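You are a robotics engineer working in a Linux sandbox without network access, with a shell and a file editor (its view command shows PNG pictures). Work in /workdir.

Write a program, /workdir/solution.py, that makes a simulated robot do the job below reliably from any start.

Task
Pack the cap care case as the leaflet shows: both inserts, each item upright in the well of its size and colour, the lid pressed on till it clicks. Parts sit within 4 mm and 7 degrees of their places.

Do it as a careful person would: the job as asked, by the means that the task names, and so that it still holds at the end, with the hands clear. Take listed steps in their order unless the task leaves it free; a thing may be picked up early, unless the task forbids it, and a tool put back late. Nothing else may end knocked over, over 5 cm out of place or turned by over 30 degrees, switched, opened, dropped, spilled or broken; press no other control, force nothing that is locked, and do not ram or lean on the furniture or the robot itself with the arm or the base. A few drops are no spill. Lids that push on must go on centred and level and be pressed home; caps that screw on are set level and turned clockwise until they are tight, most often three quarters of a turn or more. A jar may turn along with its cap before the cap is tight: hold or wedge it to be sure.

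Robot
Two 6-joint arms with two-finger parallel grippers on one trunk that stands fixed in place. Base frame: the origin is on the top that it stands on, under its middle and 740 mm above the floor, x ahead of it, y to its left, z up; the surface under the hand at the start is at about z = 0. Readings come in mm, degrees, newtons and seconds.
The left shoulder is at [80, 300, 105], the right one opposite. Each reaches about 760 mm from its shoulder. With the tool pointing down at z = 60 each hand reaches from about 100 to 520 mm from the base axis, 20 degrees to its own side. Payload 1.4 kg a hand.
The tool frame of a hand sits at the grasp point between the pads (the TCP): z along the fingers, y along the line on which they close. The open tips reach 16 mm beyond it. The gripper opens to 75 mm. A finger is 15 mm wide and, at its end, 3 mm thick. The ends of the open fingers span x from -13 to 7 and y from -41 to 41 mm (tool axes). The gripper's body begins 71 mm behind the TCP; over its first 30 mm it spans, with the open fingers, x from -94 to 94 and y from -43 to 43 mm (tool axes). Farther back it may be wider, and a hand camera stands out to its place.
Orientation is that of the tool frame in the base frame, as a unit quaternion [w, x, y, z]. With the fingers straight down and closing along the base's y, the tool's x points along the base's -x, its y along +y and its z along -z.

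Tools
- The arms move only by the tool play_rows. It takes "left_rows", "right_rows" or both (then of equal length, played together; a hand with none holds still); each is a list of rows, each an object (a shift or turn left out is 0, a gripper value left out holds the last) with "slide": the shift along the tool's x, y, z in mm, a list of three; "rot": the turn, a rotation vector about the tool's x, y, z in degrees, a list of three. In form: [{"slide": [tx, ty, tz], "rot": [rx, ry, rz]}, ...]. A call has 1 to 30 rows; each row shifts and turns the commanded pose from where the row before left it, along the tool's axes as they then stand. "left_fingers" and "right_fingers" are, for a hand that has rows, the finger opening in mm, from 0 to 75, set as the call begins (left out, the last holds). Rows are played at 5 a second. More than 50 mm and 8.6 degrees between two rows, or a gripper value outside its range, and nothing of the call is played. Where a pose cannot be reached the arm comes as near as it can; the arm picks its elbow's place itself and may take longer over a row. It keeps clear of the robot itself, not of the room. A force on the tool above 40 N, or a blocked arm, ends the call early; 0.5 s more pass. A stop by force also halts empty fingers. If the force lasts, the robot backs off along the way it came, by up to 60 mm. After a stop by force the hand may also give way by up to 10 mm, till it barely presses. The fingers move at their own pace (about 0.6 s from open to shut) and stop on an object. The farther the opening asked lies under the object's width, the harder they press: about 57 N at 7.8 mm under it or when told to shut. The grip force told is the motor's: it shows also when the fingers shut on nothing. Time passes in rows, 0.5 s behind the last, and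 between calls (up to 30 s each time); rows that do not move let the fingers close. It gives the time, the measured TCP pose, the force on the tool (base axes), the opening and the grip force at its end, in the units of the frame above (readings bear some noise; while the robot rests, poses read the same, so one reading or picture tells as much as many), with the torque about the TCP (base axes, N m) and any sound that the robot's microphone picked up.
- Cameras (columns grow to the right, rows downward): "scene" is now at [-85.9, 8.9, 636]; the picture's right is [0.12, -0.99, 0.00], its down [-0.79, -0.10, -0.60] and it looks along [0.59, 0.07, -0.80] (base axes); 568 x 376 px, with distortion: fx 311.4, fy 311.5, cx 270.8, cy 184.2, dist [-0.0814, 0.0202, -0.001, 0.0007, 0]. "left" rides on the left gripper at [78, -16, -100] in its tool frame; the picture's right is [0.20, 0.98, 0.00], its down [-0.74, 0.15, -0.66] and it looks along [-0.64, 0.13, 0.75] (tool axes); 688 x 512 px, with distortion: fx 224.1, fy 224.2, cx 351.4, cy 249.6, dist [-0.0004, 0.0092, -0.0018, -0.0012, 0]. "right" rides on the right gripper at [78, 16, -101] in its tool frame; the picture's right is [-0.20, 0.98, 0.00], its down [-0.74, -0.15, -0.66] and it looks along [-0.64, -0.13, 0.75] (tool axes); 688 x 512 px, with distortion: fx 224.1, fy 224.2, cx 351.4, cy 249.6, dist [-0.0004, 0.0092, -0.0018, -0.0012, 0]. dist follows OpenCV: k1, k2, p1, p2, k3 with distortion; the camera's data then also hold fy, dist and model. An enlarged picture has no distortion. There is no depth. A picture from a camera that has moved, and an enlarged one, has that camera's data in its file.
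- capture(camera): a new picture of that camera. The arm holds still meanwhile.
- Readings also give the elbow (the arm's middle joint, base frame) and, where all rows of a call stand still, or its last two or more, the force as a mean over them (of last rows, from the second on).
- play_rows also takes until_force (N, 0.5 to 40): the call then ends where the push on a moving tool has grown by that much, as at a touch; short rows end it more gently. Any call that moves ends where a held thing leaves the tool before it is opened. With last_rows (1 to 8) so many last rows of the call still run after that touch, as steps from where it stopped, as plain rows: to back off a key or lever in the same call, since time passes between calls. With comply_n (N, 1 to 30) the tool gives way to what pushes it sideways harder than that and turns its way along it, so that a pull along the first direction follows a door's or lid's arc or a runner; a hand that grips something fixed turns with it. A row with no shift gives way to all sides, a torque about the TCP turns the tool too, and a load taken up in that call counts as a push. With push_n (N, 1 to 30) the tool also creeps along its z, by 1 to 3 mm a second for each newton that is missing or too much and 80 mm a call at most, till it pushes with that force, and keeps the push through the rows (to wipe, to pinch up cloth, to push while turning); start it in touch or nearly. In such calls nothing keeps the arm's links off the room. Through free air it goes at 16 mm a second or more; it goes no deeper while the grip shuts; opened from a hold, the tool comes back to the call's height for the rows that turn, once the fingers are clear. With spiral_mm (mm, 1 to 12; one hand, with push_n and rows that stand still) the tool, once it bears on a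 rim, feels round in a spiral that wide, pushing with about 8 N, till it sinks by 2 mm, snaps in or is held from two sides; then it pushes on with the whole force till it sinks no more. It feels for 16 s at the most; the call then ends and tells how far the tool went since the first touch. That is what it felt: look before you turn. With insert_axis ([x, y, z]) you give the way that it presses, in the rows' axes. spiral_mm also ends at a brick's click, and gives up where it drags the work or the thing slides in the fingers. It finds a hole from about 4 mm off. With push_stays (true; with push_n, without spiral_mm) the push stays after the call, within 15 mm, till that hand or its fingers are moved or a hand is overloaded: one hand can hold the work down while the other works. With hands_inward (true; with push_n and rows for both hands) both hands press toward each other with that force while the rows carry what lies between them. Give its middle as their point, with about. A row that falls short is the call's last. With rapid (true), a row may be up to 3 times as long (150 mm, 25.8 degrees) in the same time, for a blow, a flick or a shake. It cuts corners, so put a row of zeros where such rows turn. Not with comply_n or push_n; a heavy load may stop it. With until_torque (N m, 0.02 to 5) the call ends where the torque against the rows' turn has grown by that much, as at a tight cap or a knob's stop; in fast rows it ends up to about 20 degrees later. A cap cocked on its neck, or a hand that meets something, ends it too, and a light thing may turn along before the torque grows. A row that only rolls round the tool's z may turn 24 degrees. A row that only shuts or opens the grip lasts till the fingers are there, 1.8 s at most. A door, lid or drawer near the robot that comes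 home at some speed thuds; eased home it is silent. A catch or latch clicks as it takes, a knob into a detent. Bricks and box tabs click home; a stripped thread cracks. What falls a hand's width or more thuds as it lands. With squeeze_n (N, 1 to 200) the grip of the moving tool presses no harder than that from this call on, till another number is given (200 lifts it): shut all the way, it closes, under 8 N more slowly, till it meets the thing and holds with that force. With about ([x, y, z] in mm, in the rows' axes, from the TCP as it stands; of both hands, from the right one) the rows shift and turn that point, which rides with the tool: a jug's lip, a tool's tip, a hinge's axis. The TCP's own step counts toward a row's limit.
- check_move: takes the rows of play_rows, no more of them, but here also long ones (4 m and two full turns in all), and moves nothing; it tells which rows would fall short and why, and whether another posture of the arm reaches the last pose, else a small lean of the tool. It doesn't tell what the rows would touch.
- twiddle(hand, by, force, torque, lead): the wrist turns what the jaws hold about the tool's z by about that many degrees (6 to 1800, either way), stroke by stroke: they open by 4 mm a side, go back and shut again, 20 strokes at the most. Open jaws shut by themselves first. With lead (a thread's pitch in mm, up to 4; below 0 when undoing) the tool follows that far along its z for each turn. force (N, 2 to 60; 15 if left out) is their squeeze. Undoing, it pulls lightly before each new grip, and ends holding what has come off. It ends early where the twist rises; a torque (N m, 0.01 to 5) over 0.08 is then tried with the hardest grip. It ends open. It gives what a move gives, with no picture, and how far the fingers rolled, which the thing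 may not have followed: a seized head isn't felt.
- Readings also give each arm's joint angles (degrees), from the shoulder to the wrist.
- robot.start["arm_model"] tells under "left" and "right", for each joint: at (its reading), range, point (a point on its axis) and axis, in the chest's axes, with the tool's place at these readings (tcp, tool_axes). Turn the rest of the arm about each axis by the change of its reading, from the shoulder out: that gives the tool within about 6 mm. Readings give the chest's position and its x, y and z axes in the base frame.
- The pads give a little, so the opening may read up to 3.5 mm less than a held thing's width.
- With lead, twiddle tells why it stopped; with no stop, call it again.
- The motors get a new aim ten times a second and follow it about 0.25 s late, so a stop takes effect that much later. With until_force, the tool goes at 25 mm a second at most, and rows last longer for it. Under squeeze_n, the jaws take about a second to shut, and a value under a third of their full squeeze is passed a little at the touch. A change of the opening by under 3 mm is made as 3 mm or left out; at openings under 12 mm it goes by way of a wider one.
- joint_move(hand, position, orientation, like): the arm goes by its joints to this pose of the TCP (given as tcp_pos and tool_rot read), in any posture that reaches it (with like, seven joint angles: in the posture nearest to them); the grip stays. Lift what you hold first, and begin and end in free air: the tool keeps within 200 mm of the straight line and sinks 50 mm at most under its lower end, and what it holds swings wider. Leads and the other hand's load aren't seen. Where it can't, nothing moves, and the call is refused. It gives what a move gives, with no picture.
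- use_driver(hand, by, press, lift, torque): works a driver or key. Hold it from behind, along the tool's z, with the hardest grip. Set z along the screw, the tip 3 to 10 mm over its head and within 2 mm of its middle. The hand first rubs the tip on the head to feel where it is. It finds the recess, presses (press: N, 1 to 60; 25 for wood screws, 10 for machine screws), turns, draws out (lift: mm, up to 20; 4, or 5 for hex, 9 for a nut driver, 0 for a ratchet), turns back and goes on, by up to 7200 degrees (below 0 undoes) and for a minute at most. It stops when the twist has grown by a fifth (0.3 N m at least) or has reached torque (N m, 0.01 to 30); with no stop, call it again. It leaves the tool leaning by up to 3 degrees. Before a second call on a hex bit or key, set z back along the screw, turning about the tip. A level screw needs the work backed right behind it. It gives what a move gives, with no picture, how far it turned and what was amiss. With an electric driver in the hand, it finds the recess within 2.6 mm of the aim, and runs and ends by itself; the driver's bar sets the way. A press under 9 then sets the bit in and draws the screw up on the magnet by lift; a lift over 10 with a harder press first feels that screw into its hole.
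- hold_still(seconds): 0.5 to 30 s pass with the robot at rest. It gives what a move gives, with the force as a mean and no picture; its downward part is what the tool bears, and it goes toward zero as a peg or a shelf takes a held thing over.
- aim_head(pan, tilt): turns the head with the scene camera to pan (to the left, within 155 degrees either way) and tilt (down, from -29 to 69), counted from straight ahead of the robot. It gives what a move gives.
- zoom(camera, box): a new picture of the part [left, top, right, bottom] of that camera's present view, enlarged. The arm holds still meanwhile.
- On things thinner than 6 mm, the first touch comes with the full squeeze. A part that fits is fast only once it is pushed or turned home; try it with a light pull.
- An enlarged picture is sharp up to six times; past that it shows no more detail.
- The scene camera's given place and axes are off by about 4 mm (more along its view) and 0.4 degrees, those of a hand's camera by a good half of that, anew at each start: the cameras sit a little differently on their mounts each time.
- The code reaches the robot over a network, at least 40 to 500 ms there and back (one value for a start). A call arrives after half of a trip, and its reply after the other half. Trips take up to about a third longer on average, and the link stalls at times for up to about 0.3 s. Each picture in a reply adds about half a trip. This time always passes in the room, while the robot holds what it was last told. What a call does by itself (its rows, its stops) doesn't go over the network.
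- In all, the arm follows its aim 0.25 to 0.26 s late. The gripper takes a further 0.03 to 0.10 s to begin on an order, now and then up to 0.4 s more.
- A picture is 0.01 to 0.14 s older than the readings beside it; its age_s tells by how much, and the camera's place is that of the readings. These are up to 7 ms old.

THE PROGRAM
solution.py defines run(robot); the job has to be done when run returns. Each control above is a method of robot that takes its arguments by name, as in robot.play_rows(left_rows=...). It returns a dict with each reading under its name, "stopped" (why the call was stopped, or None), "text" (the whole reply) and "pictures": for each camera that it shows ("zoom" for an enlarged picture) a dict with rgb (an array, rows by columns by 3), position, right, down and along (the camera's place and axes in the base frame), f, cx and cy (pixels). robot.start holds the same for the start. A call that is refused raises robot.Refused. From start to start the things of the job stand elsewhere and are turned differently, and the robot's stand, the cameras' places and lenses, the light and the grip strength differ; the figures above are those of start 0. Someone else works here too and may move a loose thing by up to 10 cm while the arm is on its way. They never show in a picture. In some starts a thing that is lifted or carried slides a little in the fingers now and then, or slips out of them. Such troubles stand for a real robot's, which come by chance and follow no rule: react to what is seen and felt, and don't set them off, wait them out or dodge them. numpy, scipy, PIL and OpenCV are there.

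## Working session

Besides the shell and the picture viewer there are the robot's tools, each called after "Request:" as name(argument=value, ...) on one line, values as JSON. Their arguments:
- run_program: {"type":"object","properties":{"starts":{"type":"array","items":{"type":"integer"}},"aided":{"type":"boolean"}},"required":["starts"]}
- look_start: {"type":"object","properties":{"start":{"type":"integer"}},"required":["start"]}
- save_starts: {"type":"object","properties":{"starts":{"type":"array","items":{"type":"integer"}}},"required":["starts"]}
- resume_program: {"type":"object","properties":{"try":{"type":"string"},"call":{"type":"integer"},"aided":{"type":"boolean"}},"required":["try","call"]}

Start 0 reads:
time_s: 0.0
left_tcp_pos: [397.6, 296.9, 113.8]
left_tool_rot: [-0.011, 0.0, 1.0, -0.003]
left_ft_force: [-0.2, 0.1, 0.1]
left_moment: [-0.01, 0.02, 0.01]
left_opening: 74.9
left_finger_force: 0.0
left_joint angles: [0.4, 25.7, 0.0, 75.7, 79.7, 89.7, 0.4]
left_elbow: [194.9, 298.9, 343.0]
right_tcp_pos: [397.7, -296.7, 120.6]
right_tool_rot: [-0.016, -0.001, 1.0, 0.002]
right_ft_force: [0.4, 1.0, -0.1]
right_moment: [0.01, 0.02, 0.02]
right_opening: 74.9
right_finger_force: 0.0
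right_joint angles: [0.4, 26.4, 0.0, 73.2, 82.1, 89.8, 0.3]
right_elbow: [196.9, -299.1, 341.0]
chest position: [0.1, -0.0, 105.1]
chest axes: [[1.0, 0.0, 0.0], [0.0, 1.0, 0.0], [0.0, 0.0, 1.0]]
head pan, tilt: [6.8, 53.2]
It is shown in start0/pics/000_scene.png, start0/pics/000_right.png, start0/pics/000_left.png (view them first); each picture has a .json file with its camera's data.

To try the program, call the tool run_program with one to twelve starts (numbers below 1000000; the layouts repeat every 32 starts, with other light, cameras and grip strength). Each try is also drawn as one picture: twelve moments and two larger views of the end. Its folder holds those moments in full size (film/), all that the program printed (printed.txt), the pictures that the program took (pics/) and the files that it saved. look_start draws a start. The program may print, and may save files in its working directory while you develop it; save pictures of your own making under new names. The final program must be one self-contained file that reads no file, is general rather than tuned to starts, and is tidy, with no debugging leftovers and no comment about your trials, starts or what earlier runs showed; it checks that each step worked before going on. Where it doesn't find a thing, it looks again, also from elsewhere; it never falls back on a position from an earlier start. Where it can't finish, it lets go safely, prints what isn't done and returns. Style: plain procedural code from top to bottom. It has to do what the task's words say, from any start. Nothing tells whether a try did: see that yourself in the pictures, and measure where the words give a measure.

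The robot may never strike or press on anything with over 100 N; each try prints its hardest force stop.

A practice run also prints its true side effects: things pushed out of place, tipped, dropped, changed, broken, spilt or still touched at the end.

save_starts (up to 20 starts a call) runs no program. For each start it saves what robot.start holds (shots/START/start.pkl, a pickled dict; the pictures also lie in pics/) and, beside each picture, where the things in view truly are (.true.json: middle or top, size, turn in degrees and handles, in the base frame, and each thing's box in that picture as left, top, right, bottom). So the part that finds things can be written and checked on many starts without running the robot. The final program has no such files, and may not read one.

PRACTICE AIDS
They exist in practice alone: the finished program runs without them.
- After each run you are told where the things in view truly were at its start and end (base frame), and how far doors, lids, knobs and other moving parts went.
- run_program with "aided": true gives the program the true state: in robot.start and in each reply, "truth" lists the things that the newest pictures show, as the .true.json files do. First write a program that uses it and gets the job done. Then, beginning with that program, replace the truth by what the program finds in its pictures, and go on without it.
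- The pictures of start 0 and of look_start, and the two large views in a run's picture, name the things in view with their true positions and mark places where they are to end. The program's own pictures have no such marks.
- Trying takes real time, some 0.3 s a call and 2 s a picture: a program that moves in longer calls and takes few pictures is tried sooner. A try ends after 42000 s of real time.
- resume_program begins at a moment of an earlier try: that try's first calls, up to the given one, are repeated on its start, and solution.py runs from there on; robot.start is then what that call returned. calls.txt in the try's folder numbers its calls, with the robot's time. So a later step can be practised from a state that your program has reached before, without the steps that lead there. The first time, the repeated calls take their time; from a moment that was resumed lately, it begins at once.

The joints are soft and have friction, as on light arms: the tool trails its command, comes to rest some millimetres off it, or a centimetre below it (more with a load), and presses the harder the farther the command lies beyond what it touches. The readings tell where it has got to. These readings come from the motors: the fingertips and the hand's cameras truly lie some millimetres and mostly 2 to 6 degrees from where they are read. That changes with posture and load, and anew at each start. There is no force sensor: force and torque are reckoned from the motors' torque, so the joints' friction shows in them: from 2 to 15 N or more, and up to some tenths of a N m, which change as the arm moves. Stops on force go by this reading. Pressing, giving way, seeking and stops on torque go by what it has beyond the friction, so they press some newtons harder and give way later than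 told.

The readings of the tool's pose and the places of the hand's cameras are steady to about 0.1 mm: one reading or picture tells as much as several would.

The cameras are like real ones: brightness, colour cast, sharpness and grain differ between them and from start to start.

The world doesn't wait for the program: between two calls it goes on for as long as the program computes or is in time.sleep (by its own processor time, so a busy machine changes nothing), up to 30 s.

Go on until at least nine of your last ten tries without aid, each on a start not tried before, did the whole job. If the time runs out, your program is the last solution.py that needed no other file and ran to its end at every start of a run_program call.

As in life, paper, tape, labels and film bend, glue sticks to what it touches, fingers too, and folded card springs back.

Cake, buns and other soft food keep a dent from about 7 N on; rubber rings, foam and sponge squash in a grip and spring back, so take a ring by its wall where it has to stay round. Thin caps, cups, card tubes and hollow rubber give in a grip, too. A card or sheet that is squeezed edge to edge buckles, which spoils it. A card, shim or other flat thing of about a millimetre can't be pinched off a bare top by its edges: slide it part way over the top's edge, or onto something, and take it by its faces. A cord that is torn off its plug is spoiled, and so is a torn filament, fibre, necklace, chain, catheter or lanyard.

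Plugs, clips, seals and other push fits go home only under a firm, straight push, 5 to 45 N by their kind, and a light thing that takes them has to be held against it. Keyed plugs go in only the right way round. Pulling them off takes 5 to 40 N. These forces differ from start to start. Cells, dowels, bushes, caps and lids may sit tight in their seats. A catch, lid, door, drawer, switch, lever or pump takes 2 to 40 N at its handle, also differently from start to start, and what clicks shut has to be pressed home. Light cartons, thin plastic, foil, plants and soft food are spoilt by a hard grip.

```bash
cd /workdir; ls -laR . | head -50; for f in start0/pics/*.json; do echo $f; cat $f; echo; done; nproc; free -g; python3 -V; python3 -c "import cv2, scipy, numpy; print(cv2.__version__, scipy.__version__, numpy.__version__)"
```

```text
.:
total 16
drwxr-xr-x  4 agent agent 4096 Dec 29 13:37 .
drwxr-xr-x 22 root  root  4096 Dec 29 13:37 ..
drwxr-xr-x  2 agent agent 4096 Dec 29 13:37 pics
drwxr-xr-x  3 agent agent 4096 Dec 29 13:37 start0

./pics:
total 8
drwxr-xr-x 2 agent agent 4096 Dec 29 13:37 .
drwxr-xr-x 4 agent agent 4096 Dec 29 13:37 ..

./start0:
total 12
drwxr-xr-x 3 agent agent 4096 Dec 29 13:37 .
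drwxr-xr-x 4 agent agent 4096 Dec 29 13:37 ..
drwxr-xr-x 2 agent agent 4096 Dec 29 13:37 pics

./start0/pics:
total 1136
drwxr-xr-x 2 agent agent   4096 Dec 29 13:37 .
drwxr-xr-x 3 agent agent   4096 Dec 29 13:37 ..
-rw-r--r-- 1 agent agent    275 Jan  1  1970 000_left.json
-rw-r--r-- 1 agent agent 423357 Jan  1  1970 000_left.png
-rw-r--r-- 1 agent agent    278 Jan  1  1970 000_right.json
-rw-r--r-- 1 agent agent 425726 Jan  1  1970 000_right.png
-rw-r--r-- 1 agent agent    270 Jan  1  1970 000_scene.json
-rw-r--r-- 1 agent agent 290297 Jan  1  1970 000_scene.png
start0/pics/000_left.json
{"position": [322.1, 281.9, 215.8], "right": [-0.2025, 0.9792, -0.001], "down": [0.7522, 0.1563, 0.6402], "along": [0.6271, 0.1289, -0.7682], "f": 224.1, "cx": 351.4, "cy": 249.6, "fy": 224.2, "dist": [-0.0004, 0.0092, -0.0018, -0.0012, 0], "model": "radial", "age_s": 0.102}
start0/pics/000_right.json
{"position": [322.6, -280.5, 224.5], "right": [0.2009, 0.9796, -0.0032], "down": [0.7585, -0.1536, 0.6333], "along": [0.6199, -0.1297, -0.7739], "f": 224.1, "cx": 351.4, "cy": 249.6, "fy": 224.2, "dist": [-0.0004, 0.0092, -0.0018, -0.0012, 0], "model": "radial", "age_s": 0.119}
start0/pics/000_scene.json
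{"position": [-85.9, 8.9, 636.0], "right": [0.1188, -0.9929, 0.0], "down": [-0.7949, -0.0951, -0.5993], "along": [0.595, 0.0712, -0.8005], "f": 311.4, "cx": 270.8, "cy": 184.2, "fy": 311.5, "dist": [-0.0814, 0.0202, -0.001, 0.0007, 0], "model": "radial", "age_s": 0.109}
2
               total        used        free      shared  buff/cache   available
Mem:               3           0           3           0           0           3
Swap:              0           0           0
Python 3.13.15
4.12.0 1.16.1 2.3.5
```

View /workdir/start0/pics/000_scene.png

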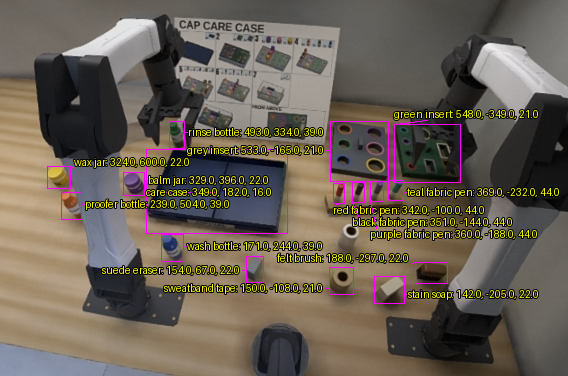

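View /workdir/start0/pics/000_left.png

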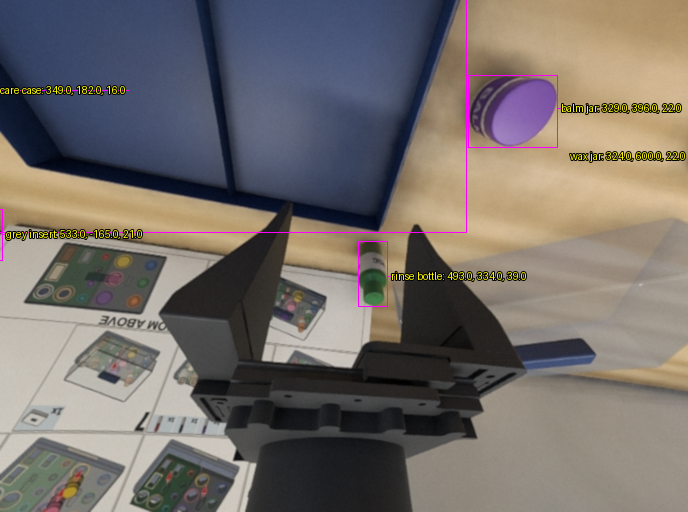

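View /workdir/start0/pics/000_right.png

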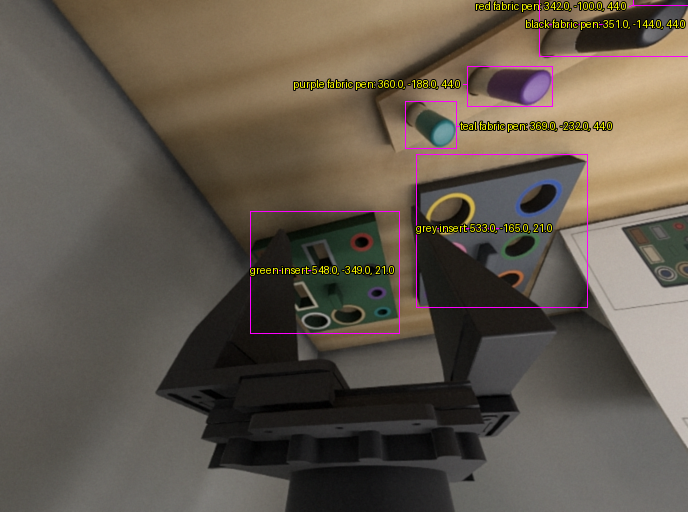

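Request:
save_starts(starts=[0,1,2,3,4,5,6,7,8,9,10,11,12,13,14,15])

```text
shots/0: start.pkl, pics/000_scene.true.json, pics/000_right.true.json, pics/000_left.true.json
shots/1: start.pkl, pics/000_scene.true.json, pics/000_right.true.json, pics/000_left.true.json
shots/2: start.pkl, pics/000_scene.true.json, pics/000_right.true.json, pics/000_left.true.json
shots/3: start.pkl, pics/000_scene.true.json, pics/000_right.true.json, pics/000_left.true.json
shots/4: start.pkl, pics/000_scene.true.json, pics/000_right.true.json, pics/000_left.true.json
shots/5: start.pkl, pics/000_scene.true.json, pics/000_right.true.json, pics/000_left.true.json
shots/6: start.pkl, pics/000_scene.true.json, pics/000_right.true.json, pics/000_left.true.json
shots/7: start.pkl, pics/000_scene.true.json, pics/000_right.true.json, pics/000_left.true.json
shots/8: start.pkl, pics/000_scene.true.json, pics/000_right.true.json, pics/000_left.true.json
shots/9: start.pkl, pics/000_scene.true.json, pics/000_right.true.json, pics/000_left.true.json
shots/10: start.pkl, pics/000_scene.true.json, pics/000_right.true.json, pics/000_left.true.json
shots/11: start.pkl, pics/000_scene.true.json, pics/000_right.true.json, pics/000_left.true.json
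shots/12: start.pkl, pics/000_scene.true.json, pics/000_right.true.json, pics/000_left.true.json
shots/13: start.pkl, pics/000_scene.true.json, pics/000_right.true.json, pics/000_left.true.json
shots/14: start.pkl, pics/000_scene.true.json, pics/000_right.true.json, pics/000_left.true.json
shots/15: start.pkl, pics/000_scene.true.json, pics/000_right.true.json, pics/000_left.true.json
```

Request:
look_start(start=1)

```text
time_s: 0.0
left_tcp_pos: [396.5, 296.9, 113.7]
left_tool_rot: [-0.013, 0.0, 1.0, -0.002]
left_ft_force: [-1.3, 0.4, 0.5]
left_moment: [0.02, 0.0, 0.0]
left_opening: 74.9
left_finger_force: 0.1
left_joint angles: [0.4, 25.7, 0.0, 75.7, 80.0, 89.8, 0.4]
left_elbow: [195.1, 299.0, 343.1]
right_tcp_pos: [398.0, -297.1, 120.7]
right_tool_rot: [-0.014, 0.0, 1.0, 0.002]
right_ft_force: [-0.2, -0.6, -0.6]
right_moment: [0.01, -0.02, 0.01]
right_opening: 74.9
right_finger_force: 0.1
right_joint angles: [0.4, 26.3, 0.0, 73.3, 82.0, 89.8, 0.4]
right_elbow: [196.8, -299.1, 341.9]
chest position: [0.1, 0.1, 105.0]
chest axes: [[1.0, 0.0, 0.0], [0.0, 1.0, 0.0], [0.0, 0.0, 1.0]]
head pan, tilt: [10.0, 58.0]
pictures: runs/002_start1/pics/000_scene.png, runs/002_start1/pics/000_right.png, runs/002_start1/pics/000_left.png
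```

Request:
save_starts(starts=[16,17,18,19,20,21,22,23,24,25,26,27,28,29,30,31])

```text
shots/16: start.pkl, pics/000_scene.true.json, pics/000_right.true.json, pics/000_left.true.json
shots/17: start.pkl, pics/000_scene.true.json, pics/000_right.true.json, pics/000_left.true.json
shots/18: start.pkl, pics/000_scene.true.json, pics/000_right.true.json, pics/000_left.true.json
shots/19: start.pkl, pics/000_scene.true.json, pics/000_right.true.json, pics/000_left.true.json
shots/20: start.pkl, pics/000_scene.true.json, pics/000_right.true.json, pics/000_left.true.json
shots/21: start.pkl, pics/000_scene.true.json, pics/000_right.true.json, pics/000_left.true.json
shots/22: start.pkl, pics/000_scene.true.json, pics/000_right.true.json, pics/000_left.true.json
shots/23: start.pkl, pics/000_scene.true.json, pics/000_right.true.json, pics/000_left.true.json
shots/24: start.pkl, pics/000_scene.true.json, pics/000_right.true.json, pics/000_left.true.json
shots/25: start.pkl, pics/000_scene.true.json, pics/000_right.true.json, pics/000_left.true.json
shots/26: start.pkl, pics/000_scene.true.json, pics/000_right.true.json, pics/000_left.true.json
shots/27: start.pkl, pics/000_scene.true.json, pics/000_right.true.json, pics/000_left.true.json
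shots/28: start.pkl, pics/000_scene.true.json, pics/000_right.true.json, pics/000_left.true.json
shots/29: start.pkl, pics/000_scene.true.json, pics/000_right.true.json, pics/000_left.true.json
shots/30: start.pkl, pics/000_scene.true.json, pics/000_right.true.json, pics/000_left.true.json
shots/31: start.pkl, pics/000_scene.true.json, pics/000_right.true.json, pics/000_left.true.json
```

```bash
cd /workdir; ls -R shots/0; cat shots/0/pics/000_scene.true.json; echo; cat shots/0/pics/000_left.true.json; echo; python3 -c "
import pickle
d=pickle.load(open('shots/0/start.pkl','rb'))
for k,v in d.items():
    if k=='pictures':
        for c,p in v.items(): print(c,{a:(b if a!='rgb' else b.shape) for a,b in p.items()})
    else: print(k,v)
"
```

```text
shots/0:
pics
start.pkl

shots/0/pics:
000_left.json
000_left.png
000_left.true.json
000_right.json
000_right.png
000_right.true.json
000_scene.json
000_scene.png
000_scene.true.json
{"time_s": 0.0, "things": [{"name": "care case", "centre": [349.0, 182.0, 16.0], "size": [308.0, 198.0, 32.0], "yaw": -91.0, "tilt": 0, "foot_top_z": [0.0, 32.0], "box": [146, 149, 287, 233]}, {"name": "grey insert", "centre": [533.0, -165.0, 21.0], "size": [144.0, 184.0, 42.0], "yaw": -93.0, "tilt": 0, "foot_top_z": [0.0, 42.0], "box": [330, 121, 388, 181]}, {"name": "wash bottle", "centre": [171.0, 244.0, 39.0], "size": [30.0, 30.0, 78.0], "yaw": 99.0, "tilt": 0, "foot_top_z": [0.0, 78.0], "box": [161, 234, 183, 261]}, {"name": "rinse bottle", "centre": [493.0, 334.0, 39.0], "size": [30.0, 30.0, 78.0], "yaw": -136.0, "tilt": 0, "foot_top_z": [0.0, 78.0], "box": [169, 121, 184, 148]}, {"name": "proofer bottle", "centre": [239.0, 504.0, 39.0], "size": [30.0, 30.0, 78.0], "yaw": -73.0, "tilt": 0, "foot_top_z": [0.0, 78.0], "box": [61, 192, 81, 219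]}, {"name": "wax jar", "centre": [324.0, 600.0, 22.0], "size": [38.0, 38.0, 44.0], "yaw": 83.0, "tilt": 0, "foot_top_z": [0.0, 44.0], "box": [47, 166, 70, 188]}, {"name": "balm jar", "centre": [329.0, 396.0, 22.0], "size": [38.0, 38.0, 44.0], "yaw": 19.0, "tilt": 0, "foot_top_z": [0.0, 44.0], "box": [123, 172, 144, 195]}, {"name": "green insert", "centre": [548.0, -349.0, 21.0], "size": [144.0, 184.0, 42.0], "yaw": -90.0, "tilt": 0, "foot_top_z": [0.0, 42.0], "box": [394, 124, 460, 182]}, {"name": "red fabric pen", "centre": [342.0, -100.0, 44.0], "size": [14.0, 14.0, 80.0], "yaw": -79.0, "tilt": 0, "foot_top_z": [4.0, 84.0], "box": [333, 183, 344, 203]}, {"name": "black fabric pen", "centre": [351.0, -144.0, 44.0], "size": [14.0, 14.0, 80.0], "yaw": -79.0, "tilt": 0, "foot_top_z": [4.0, 84.0], "box": [352, 182, 364, 202]}, {"name": "purple fabric pen", "centre": [360.0, -188.0, 44.0], "size": [14.0, 14.0, 80.0], "yaw": -79.0, "tilt": 0, "foot_top_z": [4.0, 84.0], "box": [370, 181, 383, 201]}, {"name": "teal fabric pen", "centre": [369.0, -232.0, 44.0], "size": [14.0, 14.0, 80.0], "yaw": -79.0, "tilt": 0, "foot_top_z": [4.0, 84.0], "box": [388, 180, 403, 200]}, {"name": "suede eraser", "centre": [154.0, 67.0, 22.0], "size": [18.0, 36.0, 44.0], "yaw": -112.0, "tilt": 0, "foot_top_z": [0.0, 44.0], "box": [246, 256, 263, 282]}, {"name": "sweatband tape", "centre": [150.0, -108.0, 21.0], "size": [40.0, 40.0, 42.0], "yaw": 87.0, "tilt": 0, "foot_top_z": [0.0, 42.0], "box": [329, 267, 353, 294]}, {"name": "felt brush", "centre": [188.0, -297.0, 22.0], "size": [22.0, 46.0, 44.0], "yaw": 178.0, "tilt": 0, "foot_top_z": [0.0, 44.0], "box": [415, 262, 447, 283]}, {"name": "stain soap", "centre": [142.0, -205.0, 22.0], "size": [22.0, 46.0, 44.0], "yaw": 37.0, "tilt": 0, "foot_top_z":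 [0.0, 44.0], "box": [374, 276, 404, 303]}]}
{"time_s": 0.0, "things": [{"name": "care case", "centre": [349.0, 182.0, 16.0], "size": [308.0, 198.0, 32.0], "yaw": -91.0, "tilt": 0, "foot_top_z": [0.0, 32.0], "box": [-50, -49, 466, 232]}, {"name": "grey insert", "centre": [533.0, -165.0, 21.0], "size": [144.0, 184.0, 42.0], "yaw": -93.0, "tilt": 0, "foot_top_z": [0.0, 42.0], "box": [-22, 209, 2, 260]}, {"name": "wash bottle", "centre": [171.0, 244.0, 39.0], "size": [30.0, 30.0, 78.0], "yaw": 99.0, "tilt": 0, "foot_top_z": [0.0, 78.0]}, {"name": "rinse bottle", "centre": [493.0, 334.0, 39.0], "size": [30.0, 30.0, 78.0], "yaw": -136.0, "tilt": 0, "foot_top_z": [0.0, 78.0], "box": [358, 241, 387, 306]}, {"name": "proofer bottle", "centre": [239.0, 504.0, 39.0], "size": [30.0, 30.0, 78.0], "yaw": -73.0, "tilt": 0, "foot_top_z": [0.0, 78.0]}, {"name": "wax jar", "centre": [324.0, 600.0, 22.0], "size": [38.0, 38.0, 44.0], "yaw": 83.0, "tilt": 0, "foot_top_z": [0.0, 44.0], "box": [690, 130, 725, 177]}, {"name": "balm jar", "centre": [329.0, 396.0, 22.0], "size": [38.0, 38.0, 44.0], "yaw": 19.0, "tilt": 0, "foot_top_z": [0.0, 44.0], "box": [468, 75, 557, 147]}, {"name": "green insert", "centre": [548.0, -349.0, 21.0], "size": [144.0, 184.0, 42.0], "yaw": -90.0, "tilt": 0, "foot_top_z": [0.0, 42.0]}, {"name": "red fabric pen", "centre": [342.0, -100.0, 44.0], "size": [14.0, 14.0, 80.0], "yaw": -79.0, "tilt": 0, "foot_top_z": [4.0, 84.0]}, {"name": "black fabric pen", "centre": [351.0, -144.0, 44.0], "size": [14.0, 14.0, 80.0], "yaw": -79.0, "tilt": 0, "foot_top_z": [4.0, 84.0]}, {"name": "purple fabric pen", "centre": [360.0, -188.0, 44.0], "size": [14.0, 14.0, 80.0], "yaw": -79.0, "tilt": 0, "foot_top_z": [4.0, 84.0]}, {"name": "teal fabric pen", "centre": [369.0, -232.0, 44.0],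 "size": [14.0, 14.0, 80.0], "yaw": -79.0, "tilt": 0, "foot_top_z": [4.0, 84.0]}, {"name": "suede eraser", "centre": [154.0, 67.0, 22.0], "size": [18.0, 36.0, 44.0], "yaw": -112.0, "tilt": 0, "foot_top_z": [0.0, 44.0]}, {"name": "sweatband tape", "centre": [150.0, -108.0, 21.0], "size": [40.0, 40.0, 42.0], "yaw": 87.0, "tilt": 0, "foot_top_z": [0.0, 42.0]}, {"name": "felt brush", "centre": [188.0, -297.0, 22.0], "size": [22.0, 46.0, 44.0], "yaw": 178.0, "tilt": 0, "foot_top_z": [0.0, 44.0]}, {"name": "stain soap", "centre": [142.0, -205.0, 22.0], "size": [22.0, 46.0, 44.0], "yaw": 37.0, "tilt": 0, "foot_top_z": [0.0, 44.0]}]}
stopped None
text time_s: 0.0
left_tcp_pos: [397.6, 296.9, 113.8]
left_tool_rot: [-0.011, 0.0, 1.0, -0.003]
left_ft_force: [-0.2, 0.1, 0.1]
left_moment: [-0.01, 0.02, 0.01]
left_opening: 74.9
left_finger_force: 0.0
left_joint angles: [0.4, 25.7, 0.0, 75.7, 79.7, 89.7, 0.4]
left_elbow: [194.9, 298.9, 343.0]
right_tcp_pos: [397.7, -296.7, 120.6]
right_tool_rot: [-0.016, -0.001, 1.0, 0.002]
right_ft_force: [0.4, 1.0, -0.1]
right_moment: [0.01, 0.02, 0.02]
right_opening: 74.9
right_finger_force: 0.0
right_joint angles: [0.4, 26.4, 0.0, 73.2, 82.1, 89.8, 0.3]
right_elbow: [196.9, -299.1, 341.0]
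chest position: [0.1, -0.0, 105.1]
chest axes: [[1.0, 0.0, 0.0], [0.0, 1.0, 0.0], [0.0, 0.0, 1.0]]
head pan, tilt: [6.8, 53.2]
time_s 0.0
left_tcp_pos [397.6, 296.9, 113.8]
left_tool_rot [-0.011, 0.0, 1.0, -0.003]
left_ft_force [-0.2, 0.1, 0.1]
left_moment [-0.01, 0.02, 0.01]
left_opening 74.9
left_finger_force 0.0
left_joint angles [0.4, 25.7, 0.0, 75.7, 79.7, 89.7, 0.4]
left_elbow [194.9, 298.9, 343.0]
right_tcp_pos [397.7, -296.7, 120.6]
right_tool_rot [-0.016, -0.001, 1.0, 0.002]
right_ft_force [0.4, 1.0, -0.1]
right_moment [0.01, 0.02, 0.02]
right_opening 74.9
right_finger_force 0.0
right_joint angles [0.4, 26.4, 0.0, 73.2, 82.1, 89.8, 0.3]
right_elbow [196.9, -299.1, 341.0]
chest position [0.1, -0.0, 105.1]
chest axes [[1.0, 0.0, 0.0], [0.0, 1.0, 0.0], [0.0, 0.0, 1.0]]
head pan, tilt [6.8, 53.2]
scene {'position': array([-85.9,   8.9, 636. ]), 'right': array([ 0.1188, -0.9929,  0.    ]), 'down': array([-0.7949, -0.0951, -0.5993]), 'along': array([ 0.595 ,  0.0712, -0.8005]), 'f': 311.4, 'cx': 270.8, 'cy': 184.2, 'fy': 311.5, 'dist': array([-0.0814,  0.0202, -0.001 ,  0.0007,  0.    ]), 'model': 'radial', 'age_s': 0.109, 'rgb': (376, 568, 3)}
right {'position': array([ 322.6, -280.5,  224.5]), 'right': array([ 0.2009,  0.9796, -0.0032]), 'down': array([ 0.7585, -0.1536,  0.6333]), 'along': array([ 0.6199, -0.1297, -0.7739]), 'f': 224.1, 'cx': 351.4, 'cy': 249.6, 'fy': 224.2, 'dist': array([-0.0004,  0.0092, -0.0018, -0.0012,  0.    ]), 'model': 'radial', 'age_s': 0.119, 'rgb': (512, 688, 3)}
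left {'position': array([322.1, 281.9, 215.8]), 'right': array([-0.2025,  0.9792, -0.001 ]), 'down': array([0.7522, 0.1563, 0.6402]), 'along': array([ 0.6271,  0.1289, -0.7682]), 'f': 224.1, 'cx': 351.4, 'cy': 249.6, 'fy': 224.2, 'dist': array([-0.0004,  0.0092, -0.0018, -0.0012,  0.    ]), 'model': 'radial', 'age_s': 0.102, 'rgb': (512, 688, 3)}
arm_model {'left': {'at': [0.37, 25.72, 0.0, 75.74, 79.73, 89.74, 0.36], 'range': [[-148.0, 173.0], [-88.0, 118.0], [0.0, 0.0], [2.0, 175.0], [-88.0, 88.0], [2.0, 178.0], [-118.0, 118.0]], 'point': [[60.0, 300.0, -40.9], [80.0, 299.8, 0.0], [80.0, 299.8, 0.0], [194.6, 299.1, 237.9], [446.6, 297.5, 248.0], [484.6, 297.3, 173.2], [444.3, 297.4, 138.7]], 'axis': [[0.0, 0.0, -1.0], [0.0065, 1.0, 0.0], [0.0, 0.0, 0.0], [0.0065, 1.0, 0.0], [0.0065, 1.0, 0.0], [0.9998, -0.0065, -0.0208], [0.0208, 0.0044, 0.9998]], 'slides': [False, False, False, False, False, False, False], 'tcp': [397.6, 296.8, 8.7], 'tool_axes': [[-0.9998, 0.0002, 0.0208], [0.0001, 1.0, -0.0044], [-0.0208, -0.0044, -0.9998]]}, 'right': {'at': [0.38, 26.42, 0.0, 73.22, 82.11, 89.75, 0.25], 'range': [[-148.0, 173.0], [-88.0, 118.0], [0.0, 0.0], [2.0, 175.0], [-88.0, 88.0], [2.0, 178.0], [-118.0, 118.0]], 'point': [[60.0, -300.0, -40.9], [80.0, -299.8, 0.0], [80.0, -299.8, 0.0], [197.5, -299.1, 236.5], [449.0, -297.4, 254.6], [486.3, -297.2, 179.4], [445.7, -297.3, 145.3]], 'axis': [[0.0, 0.0, 1.0], [-0.0066, 1.0, 0.0], [0.0, 0.0, 0.0], [-0.0066, 1.0, 0.0], [-0.0066, 1.0, 0.0], [-0.9995, -0.0066, 0.0306], [-0.0307, 0.0041, -0.9995]], 'slides': [False, False, False, False, False, False, False], 'tcp': [397.7, -296.9, 15.7], 'tool_axes': [[-0.9995, -0.0022, 0.0307], [-0.002, 1.0, 0.0042], [-0.0307, 0.0041, -0.9995]]}}
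```

View /workdir/runs/002_start1/pics/000_scene.png

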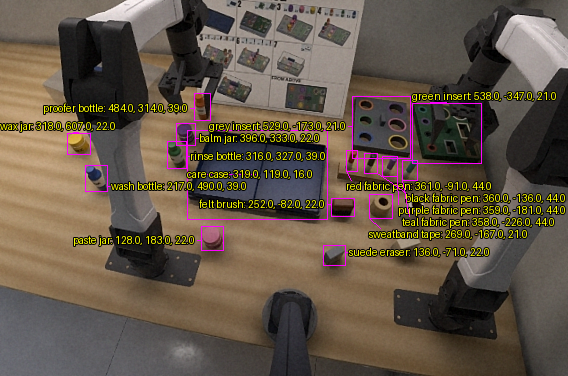

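```bash
cd /workdir; cat > tab.py <<'E'
import json,glob,collections
T=collections.defaultdict(dict)
for s in range(32):
    for c in ['scene','left','right']:
        for t in json.load(open(f'shots/{s}/pics/000_{c}.true.json'))['things']:
            T[t['name']][s]=t
for n in T:
    print(n, T[n][min(T[n])]['size'], len(T[n]), set(tuple(t['size']) for t in T[n].values()))
    print('   ', ' '.join(f"{s}:({t['centre'][0]:.0f},{t['centre'][1]:.0f},{t['yaw']:.0f})" for s,t in sorted(T[n].items())))
print(set(k for n in T for t in T[n].values() for k in t))
E
python3 tab.py
python3 - <<'E'
import pickle,numpy as np
from PIL import Image
for g in range(4):
    W=Image.new('RGB',(568*3,376*3))
    for i in range(8):
        d=pickle.load(open(f'/workdir/shots/{g*8+i}/start.pkl','rb'))
        im=Image.fromarray(d['pictures']['scene']['rgb'])
        p=d['pictures']['scene']
        print(g*8+i,im.size,p['f'],p['position'],d['head pan, tilt'],d['pictures']['left']['rgb'].shape,d['pictures']['left']['f'],d['left_tcp_pos'],d['right_tcp_pos'])
        W.paste(im,((i%3)*568,(i//3)*376))
    W.save(f'/workdir/pics/sheet{g}.png')
E
```

```text
care case [308.0, 198.0, 32.0] 32 {(308.0, 198.0, 32.0)}
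    0:(349,182,-91) 1:(319,119,-90) 2:(345,-87,-92) 3:(327,-169,-90) 4:(335,140,-90) 5:(328,34,-97) 6:(342,121,-89) 7:(235,140,-90) 8:(358,-171,-89) 9:(282,134,-84) 10:(377,152,103) 11:(394,-119,-88) 12:(307,-255,93) 13:(294,-183,1) 14:(368,-175,-99) 15:(366,-166,-90) 16:(335,140,-90) 17:(335,-160,-90) 18:(320,135,-94) 19:(243,54,157) 20:(317,-187,-92) 21:(326,-277,-85) 22:(306,-140,-91) 23:(267,23,8) 24:(308,-249,-91) 25:(343,-254,-89) 26:(335,-160,-90) 27:(308,101,-85) 28:(335,140,-90) 29:(264,-162,-77) 30:(393,138,81) 31:(292,41,44)
grey insert [144.0, 184.0, 42.0] 32 {(144.0, 184.0, 42.0)}
    0:(533,-165,-93) 1:(529,-173,-90) 2:(525,-370,-99) 3:(511,-473,-92) 4:(518,-176,-86) 5:(596,-262,-93) 6:(557,-151,-94) 7:(410,-175,-90) 8:(532,-467,-85) 9:(555,-177,-91) 10:(565,-138,-89) 11:(503,-468,-93) 12:(514,-582,-88) 13:(510,-475,-90) 14:(545,-449,-101) 15:(511,-468,-86) 16:(572,-134,-93) 17:(542,-482,-91) 18:(602,-175,87) 19:(526,-278,-96) 20:(497,-476,-92) 21:(550,-576,-90) 22:(525,-482,-94) 23:(510,-275,-90) 24:(516,-571,-90) 25:(558,-587,-92) 26:(498,-482,-86) 27:(542,-226,-83) 28:(513,-180,-94) 29:(586,-473,-95) 30:(563,-171,-98) 31:(595,-276,-82)
wash bottle [30.0, 30.0, 78.0] 32 {(30.0, 30.0, 78.0)}
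    0:(171,244,99) 1:(217,490,-101) 2:(376,117,-89) 3:(143,-192,107) 4:(182,242,-116) 5:(215,326,-62) 6:(373,320,90) 7:(372,223,-163) 8:(416,38,-43) 9:(462,140,-2) 10:(139,95,-80) 11:(230,21,127) 12:(287,-47,-46) 13:(108,62,-42) 14:(304,109,39) 15:(76,95,-133) 16:(302,482,51) 17:(488,-170,-142) 18:(261,398,36) 19:(376,242,-73) 20:(148,175,135) 21:(333,-47,-121) 22:(478,-44,151) 23:(367,220,99) 24:(117,13,-151) 25:(181,-106,156) 26:(190,-7,58) 27:(141,95,-96) 28:(476,88,-135) 29:(366,46,22) 30:(222,281,-88) 31:(188,319,152)
rinse bottle [30.0, 30.0, 78.0] 30 {(30.0, 30.0, 78.0)}
    0:(493,334,-136) 1:(316,327,-141) 2:(278,228,18) 3:(225,89,-121) 4:(343,567,-52) 5:(374,276,28) 6:(395,438,-6) 7:(338,352,157) 8:(211,53,-28) 9:(252,542,107) 10:(434,375,35) 11:(156,-107,-88) 12:(100,-95,26) 13:(284,-29,-115) 14:(193,-28,-18) 15:(118,-18,119) 16:(256,612,-57) 17:(195,0,-174) 18:(386,344,-85) 19:(226,355,-116) 20:(296,64,-79) 21:(158,-125,-88) 22:(403,208,-98) 23:(286,466,142) 24:(352,172,73) 25:(242,-41,-122) 26:(454,70,-174) 29:(354,342,-70) 30:(301,598,91) 31:(166,259,-66)
proofer bottle [30.0, 30.0, 78.0] 32 {(30.0, 30.0, 78.0)}
    0:(239,504,-73) 1:(484,314,-110) 2:(313,123,9) 3:(119,107,-69) 4:(180,581,-92) 5:(137,233,-68) 6:(173,470,-75) 7:(122,505,160) 8:(100,79,151) 9:(319,526,21) 10:(253,533,-20) 11:(257,190,-171) 12:(374,61,169) 13:(321,160,-22) 14:(288,226,155) 15:(352,106,-114) 16:(483,180,-69) 17:(292,331,88) 18:(257,499,124) 19:(500,216,-108) 20:(214,181,59) 21:(175,33,105) 22:(108,124,-173) 23:(210,340,-90) 24:(226,122,-158) 25:(257,245,-140) 26:(220,119,-91) 27:(325,368,11) 28:(381,343,-11) 29:(336,272,2) 30:(228,563,-122) 31:(477,281,-15)
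wax jar [38.0, 38.0, 44.0] 32 {(38.0, 38.0, 44.0)}
    0:(324,600,83) 1:(318,607,-77) 2:(300,319,34) 3:(272,165,-147) 4:(131,119,80) 5:(170,-25,106) 6:(308,343,-71) 7:(231,365,-122) 8:(179,-95,48) 9:(456,238,77) 10:(142,157,70) 11:(251,-92,-176) 12:(268,44,29) 13:(223,190,-11) 14:(355,234,45) 15:(152,54,-4) 16:(290,352,-32) 17:(432,36,-98) 18:(483,107,69) 19:(331,395,62) 20:(483,-238,132) 21:(189,-54,154) 22:(423,65,-149) 23:(425,310,31) 24:(273,36,134) 25:(158,219,-97) 26:(298,77,111) 27:(97,36,166) 28:(181,128,141) 29:(232,162,74) 30:(193,134,39) 31:(302,357,48)
balm jar [38.0, 38.0, 44.0] 32 {(38.0, 38.0, 44.0)}
    0:(329,396,19) 1:(396,333,-172) 2:(149,300,-93) 3:(347,245,-98) 4:(487,188,87) 5:(461,250,-93) 6:(232,329,-120) 7:(236,517,-163) 8:(183,147,-120) 9:(263,381,-106) 10:(354,518,-67) 11:(158,114,-142) 12:(219,209,-166) 13:(111,-10,80) 14:(81,-135,-92) 15:(194,266,-118) 16:(214,347,70) 17:(264,151,-78) 18:(177,532,128) 19:(162,299,-132) 20:(417,25,108) 21:(492,-94,-81) 22:(306,141,-180) 23:(171,232,127) 24:(356,13,139) 25:(131,-9,-122) 26:(435,142,145) 27:(117,540,8) 28:(179,556,128) 29:(243,83,-121) 30:(253,454,29) 31:(330,285,-172)
green insert [144.0, 184.0, 42.0] 32 {(144.0, 184.0, 42.0)}
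    0:(548,-349,-90) 1:(538,-347,-85) 2:(510,-550,-90) 3:(510,-650,-90) 4:(517,-344,-91) 5:(593,-441,-89) 6:(507,-338,-90) 7:(428,-350,-93) 8:(529,-647,-94) 9:(572,-347,-92) 10:(546,-335,-83) 11:(574,-654,77) 12:(509,-756,-90) 13:(590,-660,85) 14:(465,-652,89) 15:(613,-654,-93) 16:(613,-331,77) 17:(527,-652,-89) 18:(510,-350,-90) 19:(487,-455,-91) 20:(499,-639,-90) 21:(536,-751,-88) 22:(510,-650,-90) 23:(539,-451,91) 24:(488,-733,-91) 25:(510,-750,-90) 26:(510,-650,-90) 27:(455,-403,-89) 28:(510,-350,-90) 29:(490,-651,-89) 30:(617,-346,-92) 31:(510,-450,-90)
red fabric pen [14.0, 14.0, 80.0] 32 {(14.0, 14.0, 80.0)}
    0:(342,-100,-79) 1:(361,-91,-91) 2:(352,-283,-93) 3:(370,-378,-87) 4:(315,-94,-68) 5:(319,-182,-83) 6:(372,-92,-77) 7:(267,-117,-94) 8:(336,-398,-76) 9:(365,-121,-100) 10:(292,-119,-73) 11:(281,-425,-74) 12:(365,-518,-87) 13:(380,-419,-94) 14:(373,-396,-92) 15:(338,-363,-86) 16:(273,-106,-67) 17:(307,-427,-70) 18:(296,-115,-78) 19:(366,-190,-97) 20:(318,-429,-98) 21:(322,-528,-78) 22:(374,-367,-103) 23:(353,-186,-92) 24:(326,-464,-93) 25:(360,-468,-94) 26:(327,-392,-78) 27:(311,-123,-91) 28:(347,-105,-89) 29:(363,-389,-95) 30:(394,-118,-86) 31:(365,-225,-94)
black fabric pen [14.0, 14.0, 80.0] 32 {(14.0, 14.0, 80.0)}
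    0:(351,-144,-79) 1:(360,-136,-91) 2:(349,-328,-93) 3:(373,-423,-87) 4:(332,-136,-68) 5:(324,-227,-83) 6:(382,-135,-77) 7:(264,-162,-94) 8:(347,-442,-76) 9:(358,-165,-100) 10:(305,-162,-73) 11:(293,-468,-74) 12:(367,-563,-87) 13:(377,-463,-94) 14:(372,-441,-92) 15:(341,-408,-86) 16:(290,-147,-67) 17:(322,-470,-70) 18:(305,-159,-78) 19:(360,-234,-97) 20:(312,-474,-98) 21:(331,-572,-78) 22:(363,-411,-103) 23:(351,-231,-92) 24:(324,-509,-93) 25:(357,-513,-94) 26:(336,-436,-78) 27:(310,-168,-91) 28:(348,-150,-89) 29:(360,-433,-95) 30:(398,-162,-86) 31:(363,-270,-94)
purple fabric pen [14.0, 14.0, 80.0] 32 {(14.0, 14.0, 80.0)}
    0:(360,-188,-79) 1:(359,-181,-91) 2:(347,-372,-93) 3:(375,-468,-87) 4:(348,-178,-68) 5:(330,-271,-83) 6:(393,-179,-77) 7:(261,-207,-94) 8:(358,-485,-76) 9:(350,-209,-100) 10:(319,-205,-73) 11:(306,-511,-74) 12:(369,-608,-87) 13:(374,-508,-94) 14:(370,-486,-92) 15:(344,-453,-86) 16:(307,-189,-67) 17:(338,-512,-70) 18:(314,-203,-78) 19:(354,-279,-97) 20:(305,-518,-98) 21:(340,-616,-78) 22:(353,-455,-103) 23:(350,-276,-92) 24:(321,-554,-93) 25:(355,-558,-94) 26:(345,-480,-78) 27:(310,-213,-91) 28:(348,-195,-89) 29:(356,-478,-95) 30:(401,-207,-86) 31:(360,-314,-94)
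teal fabric pen [14.0, 14.0, 80.0] 32 {(14.0, 14.0, 80.0)}
    0:(369,-232,-79) 1:(358,-226,-91) 2:(345,-417,-93) 3:(378,-513,-87) 4:(365,-219,-68) 5:(335,-316,-83) 6:(403,-223,-77) 7:(259,-252,-94) 8:(369,-529,-76) 9:(342,-254,-100) 10:(332,-248,-73) 11:(318,-555,-74) 12:(372,-653,-87) 13:(371,-553,-94) 14:(368,-531,-92) 15:(346,-498,-86) 16:(325,-231,-67) 17:(353,-554,-70) 18:(324,-247,-78) 19:(348,-324,-97) 20:(299,-563,-98) 21:(349,-660,-78) 22:(342,-498,-103) 23:(349,-321,-92) 24:(319,-599,-93) 25:(352,-603,-94) 26:(355,-524,-78) 27:(309,-258,-91) 28:(349,-240,-89) 29:(352,-523,-95) 30:(405,-252,-86) 31:(357,-359,-94)
suede eraser [18.0, 36.0, 44.0] 32 {(18.0, 36.0, 44.0)}
    0:(154,67,-112) 1:(136,-71,39) 2:(188,13,7) 3:(242,-609,-170) 4:(196,-69,103) 5:(449,-312,-74) 6:(157,-10,34) 7:(390,-18,-47) 8:(208,-302,-69) 9:(377,-397,-1) 10:(192,61,63) 11:(353,-610,-78) 12:(195,-681,140) 13:(306,-389,122) 14:(255,-461,96) 15:(154,-77,85) 16:(177,-296,-154) 17:(366,-363,-50) 18:(406,-78,85) 19:(484,14,172) 20:(286,-649,-154) 21:(425,-523,-30) 22:(453,-350,113) 23:(299,-298,-180) 24:(131,-578,-67) 25:(229,-715,-13) 26:(478,-368,49) 27:(44,-136,173) 28:(227,-137,-158) 29:(248,-428,49) 30:(264,-256,178) 31:(281,-254,139)
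sweatband tape [40.0, 40.0, 42.0] 32 {(40.0, 40.0, 42.0)}
    0:(150,-108,87) 1:(269,-167,-50) 2:(180,-332,-30) 3:(304,-407,-123) 4:(483,75,-112) 5:(361,-409,-37) 6:(164,77,118) 7:(-9,-231,159) 8:(153,-595,79) 9:(255,-338,176) 10:(140,-17,-163) 11:(64,-489,26) 12:(137,-446,-33) 13:(404,-337,-6) 14:(206,-351,-81) 15:(131,-428,-154) 16:(125,134,77) 17:(204,-419,99) 18:(133,-96,-59) 19:(269,-170,-122) 20:(157,-462,-127) 21:(488,-389,-113) 22:(445,-183,-85) 23:(252,-420,50) 24:(52,-666,-144) 25:(490,-333,-165) 26:(479,-241,170) 27:(215,-271,-2) 28:(240,-233,23) 29:(83,-509,138) 30:(310,-173,30) 31:(186,-231,34)
felt brush [22.0, 46.0, 44.0] 32 {(22.0, 46.0, 44.0)}
    0:(188,-297,178) 1:(252,-82,-173) 2:(497,-182,5) 3:(164,-520,-108) 4:(128,-153,25) 5:(452,-190,-101) 6:(287,-367,-178) 7:(133,-77,78) 8:(359,-666,-109) 9:(230,-176,67) 10:(227,-243,-180) 11:(187,-271,-77) 12:(284,-513,147) 13:(467,-339,47) 14:(129,-207,27) 15:(212,-156,20) 16:(117,-90,-168) 17:(239,-558,-148) 18:(424,-203,-27) 19:(207,-153,167) 20:(108,-589,88) 21:(37,-477,101) 22:(315,-605,-177) 23:(431,-148,134) 24:(472,-369,-175) 25:(128,-477,-15) 26:(304,-582,90) 27:(90,-52,170) 28:(150,56,-31) 29:(435,-184,-23) 30:(469,-383,-92) 31:(348,-450,-159)
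stain soap [22.0, 46.0, 44.0] 4 {(22.0, 46.0, 44.0)}
    0:(142,-205,37) 27:(131,-134,-24) 28:(252,-406,103) 30:(461,-295,-2)
paste jar [38.0, 38.0, 44.0] 30 {(38.0, 38.0, 44.0)}
    1:(128,183,-8) 2:(67,152,-73) 3:(239,296,-14) 4:(309,438,143) 5:(339,529,-23) 6:(353,597,-105) 7:(385,286,120) 8:(320,249,-123) 9:(324,447,57) 10:(189,337,92) 11:(196,-171,142) 12:(109,-12,172) 13:(373,308,24) 14:(183,118,69) 15:(282,237,94) 16:(455,367,117) 17:(179,257,-84) 18:(79,465,114) 19:(249,265,-9) 20:(158,103,-80) 21:(412,-52,-33) 22:(221,70,48) 23:(194,491,44) 24:(474,-75,30) 25:(177,-201,132) 26:(223,232,86) 27:(287,462,110) 28:(270,344,-154) 29:(358,207,-50) 31:(169,504,81)
{'name', 'foot_top_z', 'box', 'tilt', 'yaw', 'size', 'centre'}
0 (568, 376) 311.4 [-85.9   8.9 636. ] [6.8, 53.2] (512, 688, 3) 224.1 [397.6, 296.9, 113.8] [397.7, -296.7, 120.6]
1 (568, 376) 310.6 [-91.5  12.  629.8] [10.0, 58.0] (512, 688, 3) 224.1 [396.5, 296.9, 113.7] [398.0, -297.1, 120.7]
2 (568, 376) 298.1 [-94.8 -11.6 626.4] [-10.1, 60.9] (512, 688, 3) 224.1 [397.1, 296.9, 112.7] [398.1, -296.8, 119.7]
3 (568, 376) 264.3 [-91.7  -9.6 629.3] [-8.0, 58.5] (512, 688, 3) 224.1 [396.6, 297.1, 113.2] [187.9, -627.9, 119.5]
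4 (568, 376) 333.4 [-98.6  15.3 623.6] [14.0, 63.3] (512, 688, 3) 224.1 [398.0, 297.1, 117.6] [397.5, -297.0, 120.4]
5 (568, 376) 287.9 [-84.1   2.1 637.6] [1.6, 51.9] (512, 688, 3) 224.1 [397.3, 296.3, 109.5] [398.3, -297.0, 118.8]
6 (568, 376) 277.6 [-89.8  17.3 633. ] [13.8, 55.4] (512, 688, 3) 224.1 [396.8, 297.2, 114.2] [397.5, -296.9, 121.5]
7 (568, 376) 280.2 [-101.7   11.   620.4] [10.6, 66.4] (512, 688, 3) 224.1 [398.1, 297.3, 128.3] [396.4, -297.3, 121.7]
8 (568, 376) 313.8 [-92.9 -12.9 628.6] [-10.9, 59.0] (512, 688, 3) 224.1 [397.0, 297.0, 114.0] [187.5, -627.2, 120.8]
9 (568, 376) 290.3 [-88.6  14.2 633.6] [11.2, 55.0] (512, 688, 3) 224.1 [396.9, 297.2, 113.7] [397.9, -297.0, 120.4]
10 (568, 376) 310.3 [-93.   11.7 628.2] [9.8, 59.4] (512, 688, 3) 224.1 [396.9, 296.8, 115.1] [398.3, -296.7, 121.9]
11 (568, 376) 250.0 [-95.3 -14.1 626.5] [-12.3, 60.9] (512, 688, 3) 224.1 [398.3, 296.6, 112.6] [159.9, -540.0, 126.1]
12 (568, 376) 266.9 [-89.1 -22.9 635.7] [-17.9, 53.3] (512, 688, 3) 224.1 [398.0, 297.1, 118.8] [187.2, -628.5, 120.1]
13 (568, 376) 324.4 [-88.  -10.1 633.4] [-8.0, 55.1] (512, 688, 3) 224.1 [396.6, 297.3, 113.6] [186.6, -627.6, 120.0]
14 (568, 376) 287.2 [-93.3 -11.1 627.9] [-9.5, 59.6] (512, 688, 3) 224.1 [396.9, 297.0, 114.2] [186.8, -628.5, 120.5]
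15 (568, 376) 253.4 [-88.4  -4.9 632.3] [-3.9, 56.0] (512, 688, 3) 224.1 [398.0, 296.5, 103.1] [187.5, -627.9, 120.7]
16 (568, 376) 264.0 [-90.2  17.8 632.7] [14.3, 55.7] (512, 688, 3) 224.1 [397.7, 296.6, 117.5] [398.4, -297.2, 120.2]
17 (568, 376) 308.5 [-94.8  -8.8 622.4] [-7.7, 62.3] (512, 688, 3) 224.1 [398.0, 297.2, 117.5] [157.9, -536.4, 126.4]
18 (568, 376) 290.5 [-98.3  14.4 623.8] [13.1, 63.3] (512, 688, 3) 224.1 [394.5, 296.8, 113.3] [398.6, -297.2, 119.6]
19 (568, 376) 251.0 [-89.9   0.  630.5] [0.0, 57.5] (512, 688, 3) 224.1 [398.3, 296.6, 105.8] [398.0, -296.9, 120.4]
20 (568, 376) 279.3 [-88.2  -7.5 632.8] [-6.0, 55.6] (512, 688, 3) 224.1 [395.1, 297.0, 117.1] [187.0, -627.8, 122.2]
21 (568, 376) 280.1 [-88.8 -16.1 633.9] [-12.7, 54.8] (512, 688, 3) 224.1 [397.0, 296.6, 119.2] [159.2, -541.1, 125.2]
22 (568, 376) 281.1 [-86.4 -15.1 636.5] [-11.6, 52.8] (512, 688, 3) 224.1 [397.9, 297.1, 125.2] [158.0, -537.4, 123.3]
23 (568, 376) 314.5 [-90.5   2.2 629.8] [1.8, 58.0] (512, 688, 3) 224.1 [398.6, 296.8, 112.1] [398.0, -297.1, 120.4]
24 (568, 376) 329.6 [-94.3 -25.  630.6] [-20.9, 57.4] (512, 688, 3) 224.1 [398.5, 297.0, 117.2] [186.8, -627.2, 121.5]
25 (568, 376) 283.9 [-89.6  -9.9 631.6] [-8.0, 56.6] (512, 688, 3) 224.1 [394.8, 296.3, 113.5] [187.5, -628.1, 119.6]
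26 (568, 376) 270.5 [-82.8 -12.9 640. ] [-9.5, 49.9] (512, 688, 3) 224.1 [398.6, 297.0, 116.3] [159.9, -540.9, 126.3]
27 (568, 376) 272.3 [-97.3  11.1 624. ] [10.1, 63.0] (512, 688, 3) 224.1 [395.4, 297.1, 114.7] [397.4, -296.8, 121.5]
28 (568, 376) 252.8 [-86.8   8.9 634.6] [7.0, 54.2] (512, 688, 3) 224.1 [397.2, 297.1, 114.2] [397.3, -297.1, 121.4]
29 (568, 376) 324.1 [-92.6 -13.  628.9] [-10.9, 58.8] (512, 688, 3) 224.1 [398.5, 296.9, 118.2] [187.1, -628.1, 121.1]
30 (568, 376) 246.2 [-85.9  18.  638.1] [13.6, 51.5] (512, 688, 3) 224.1 [398.8, 297.0, 118.7] [397.5, -296.9, 121.3]
31 (568, 376) 276.6 [-86.7   3.2 634.4] [2.5, 54.4] (512, 688, 3) 224.1 [396.7, 296.9, 114.9] [397.1, -297.2, 122.0]
```

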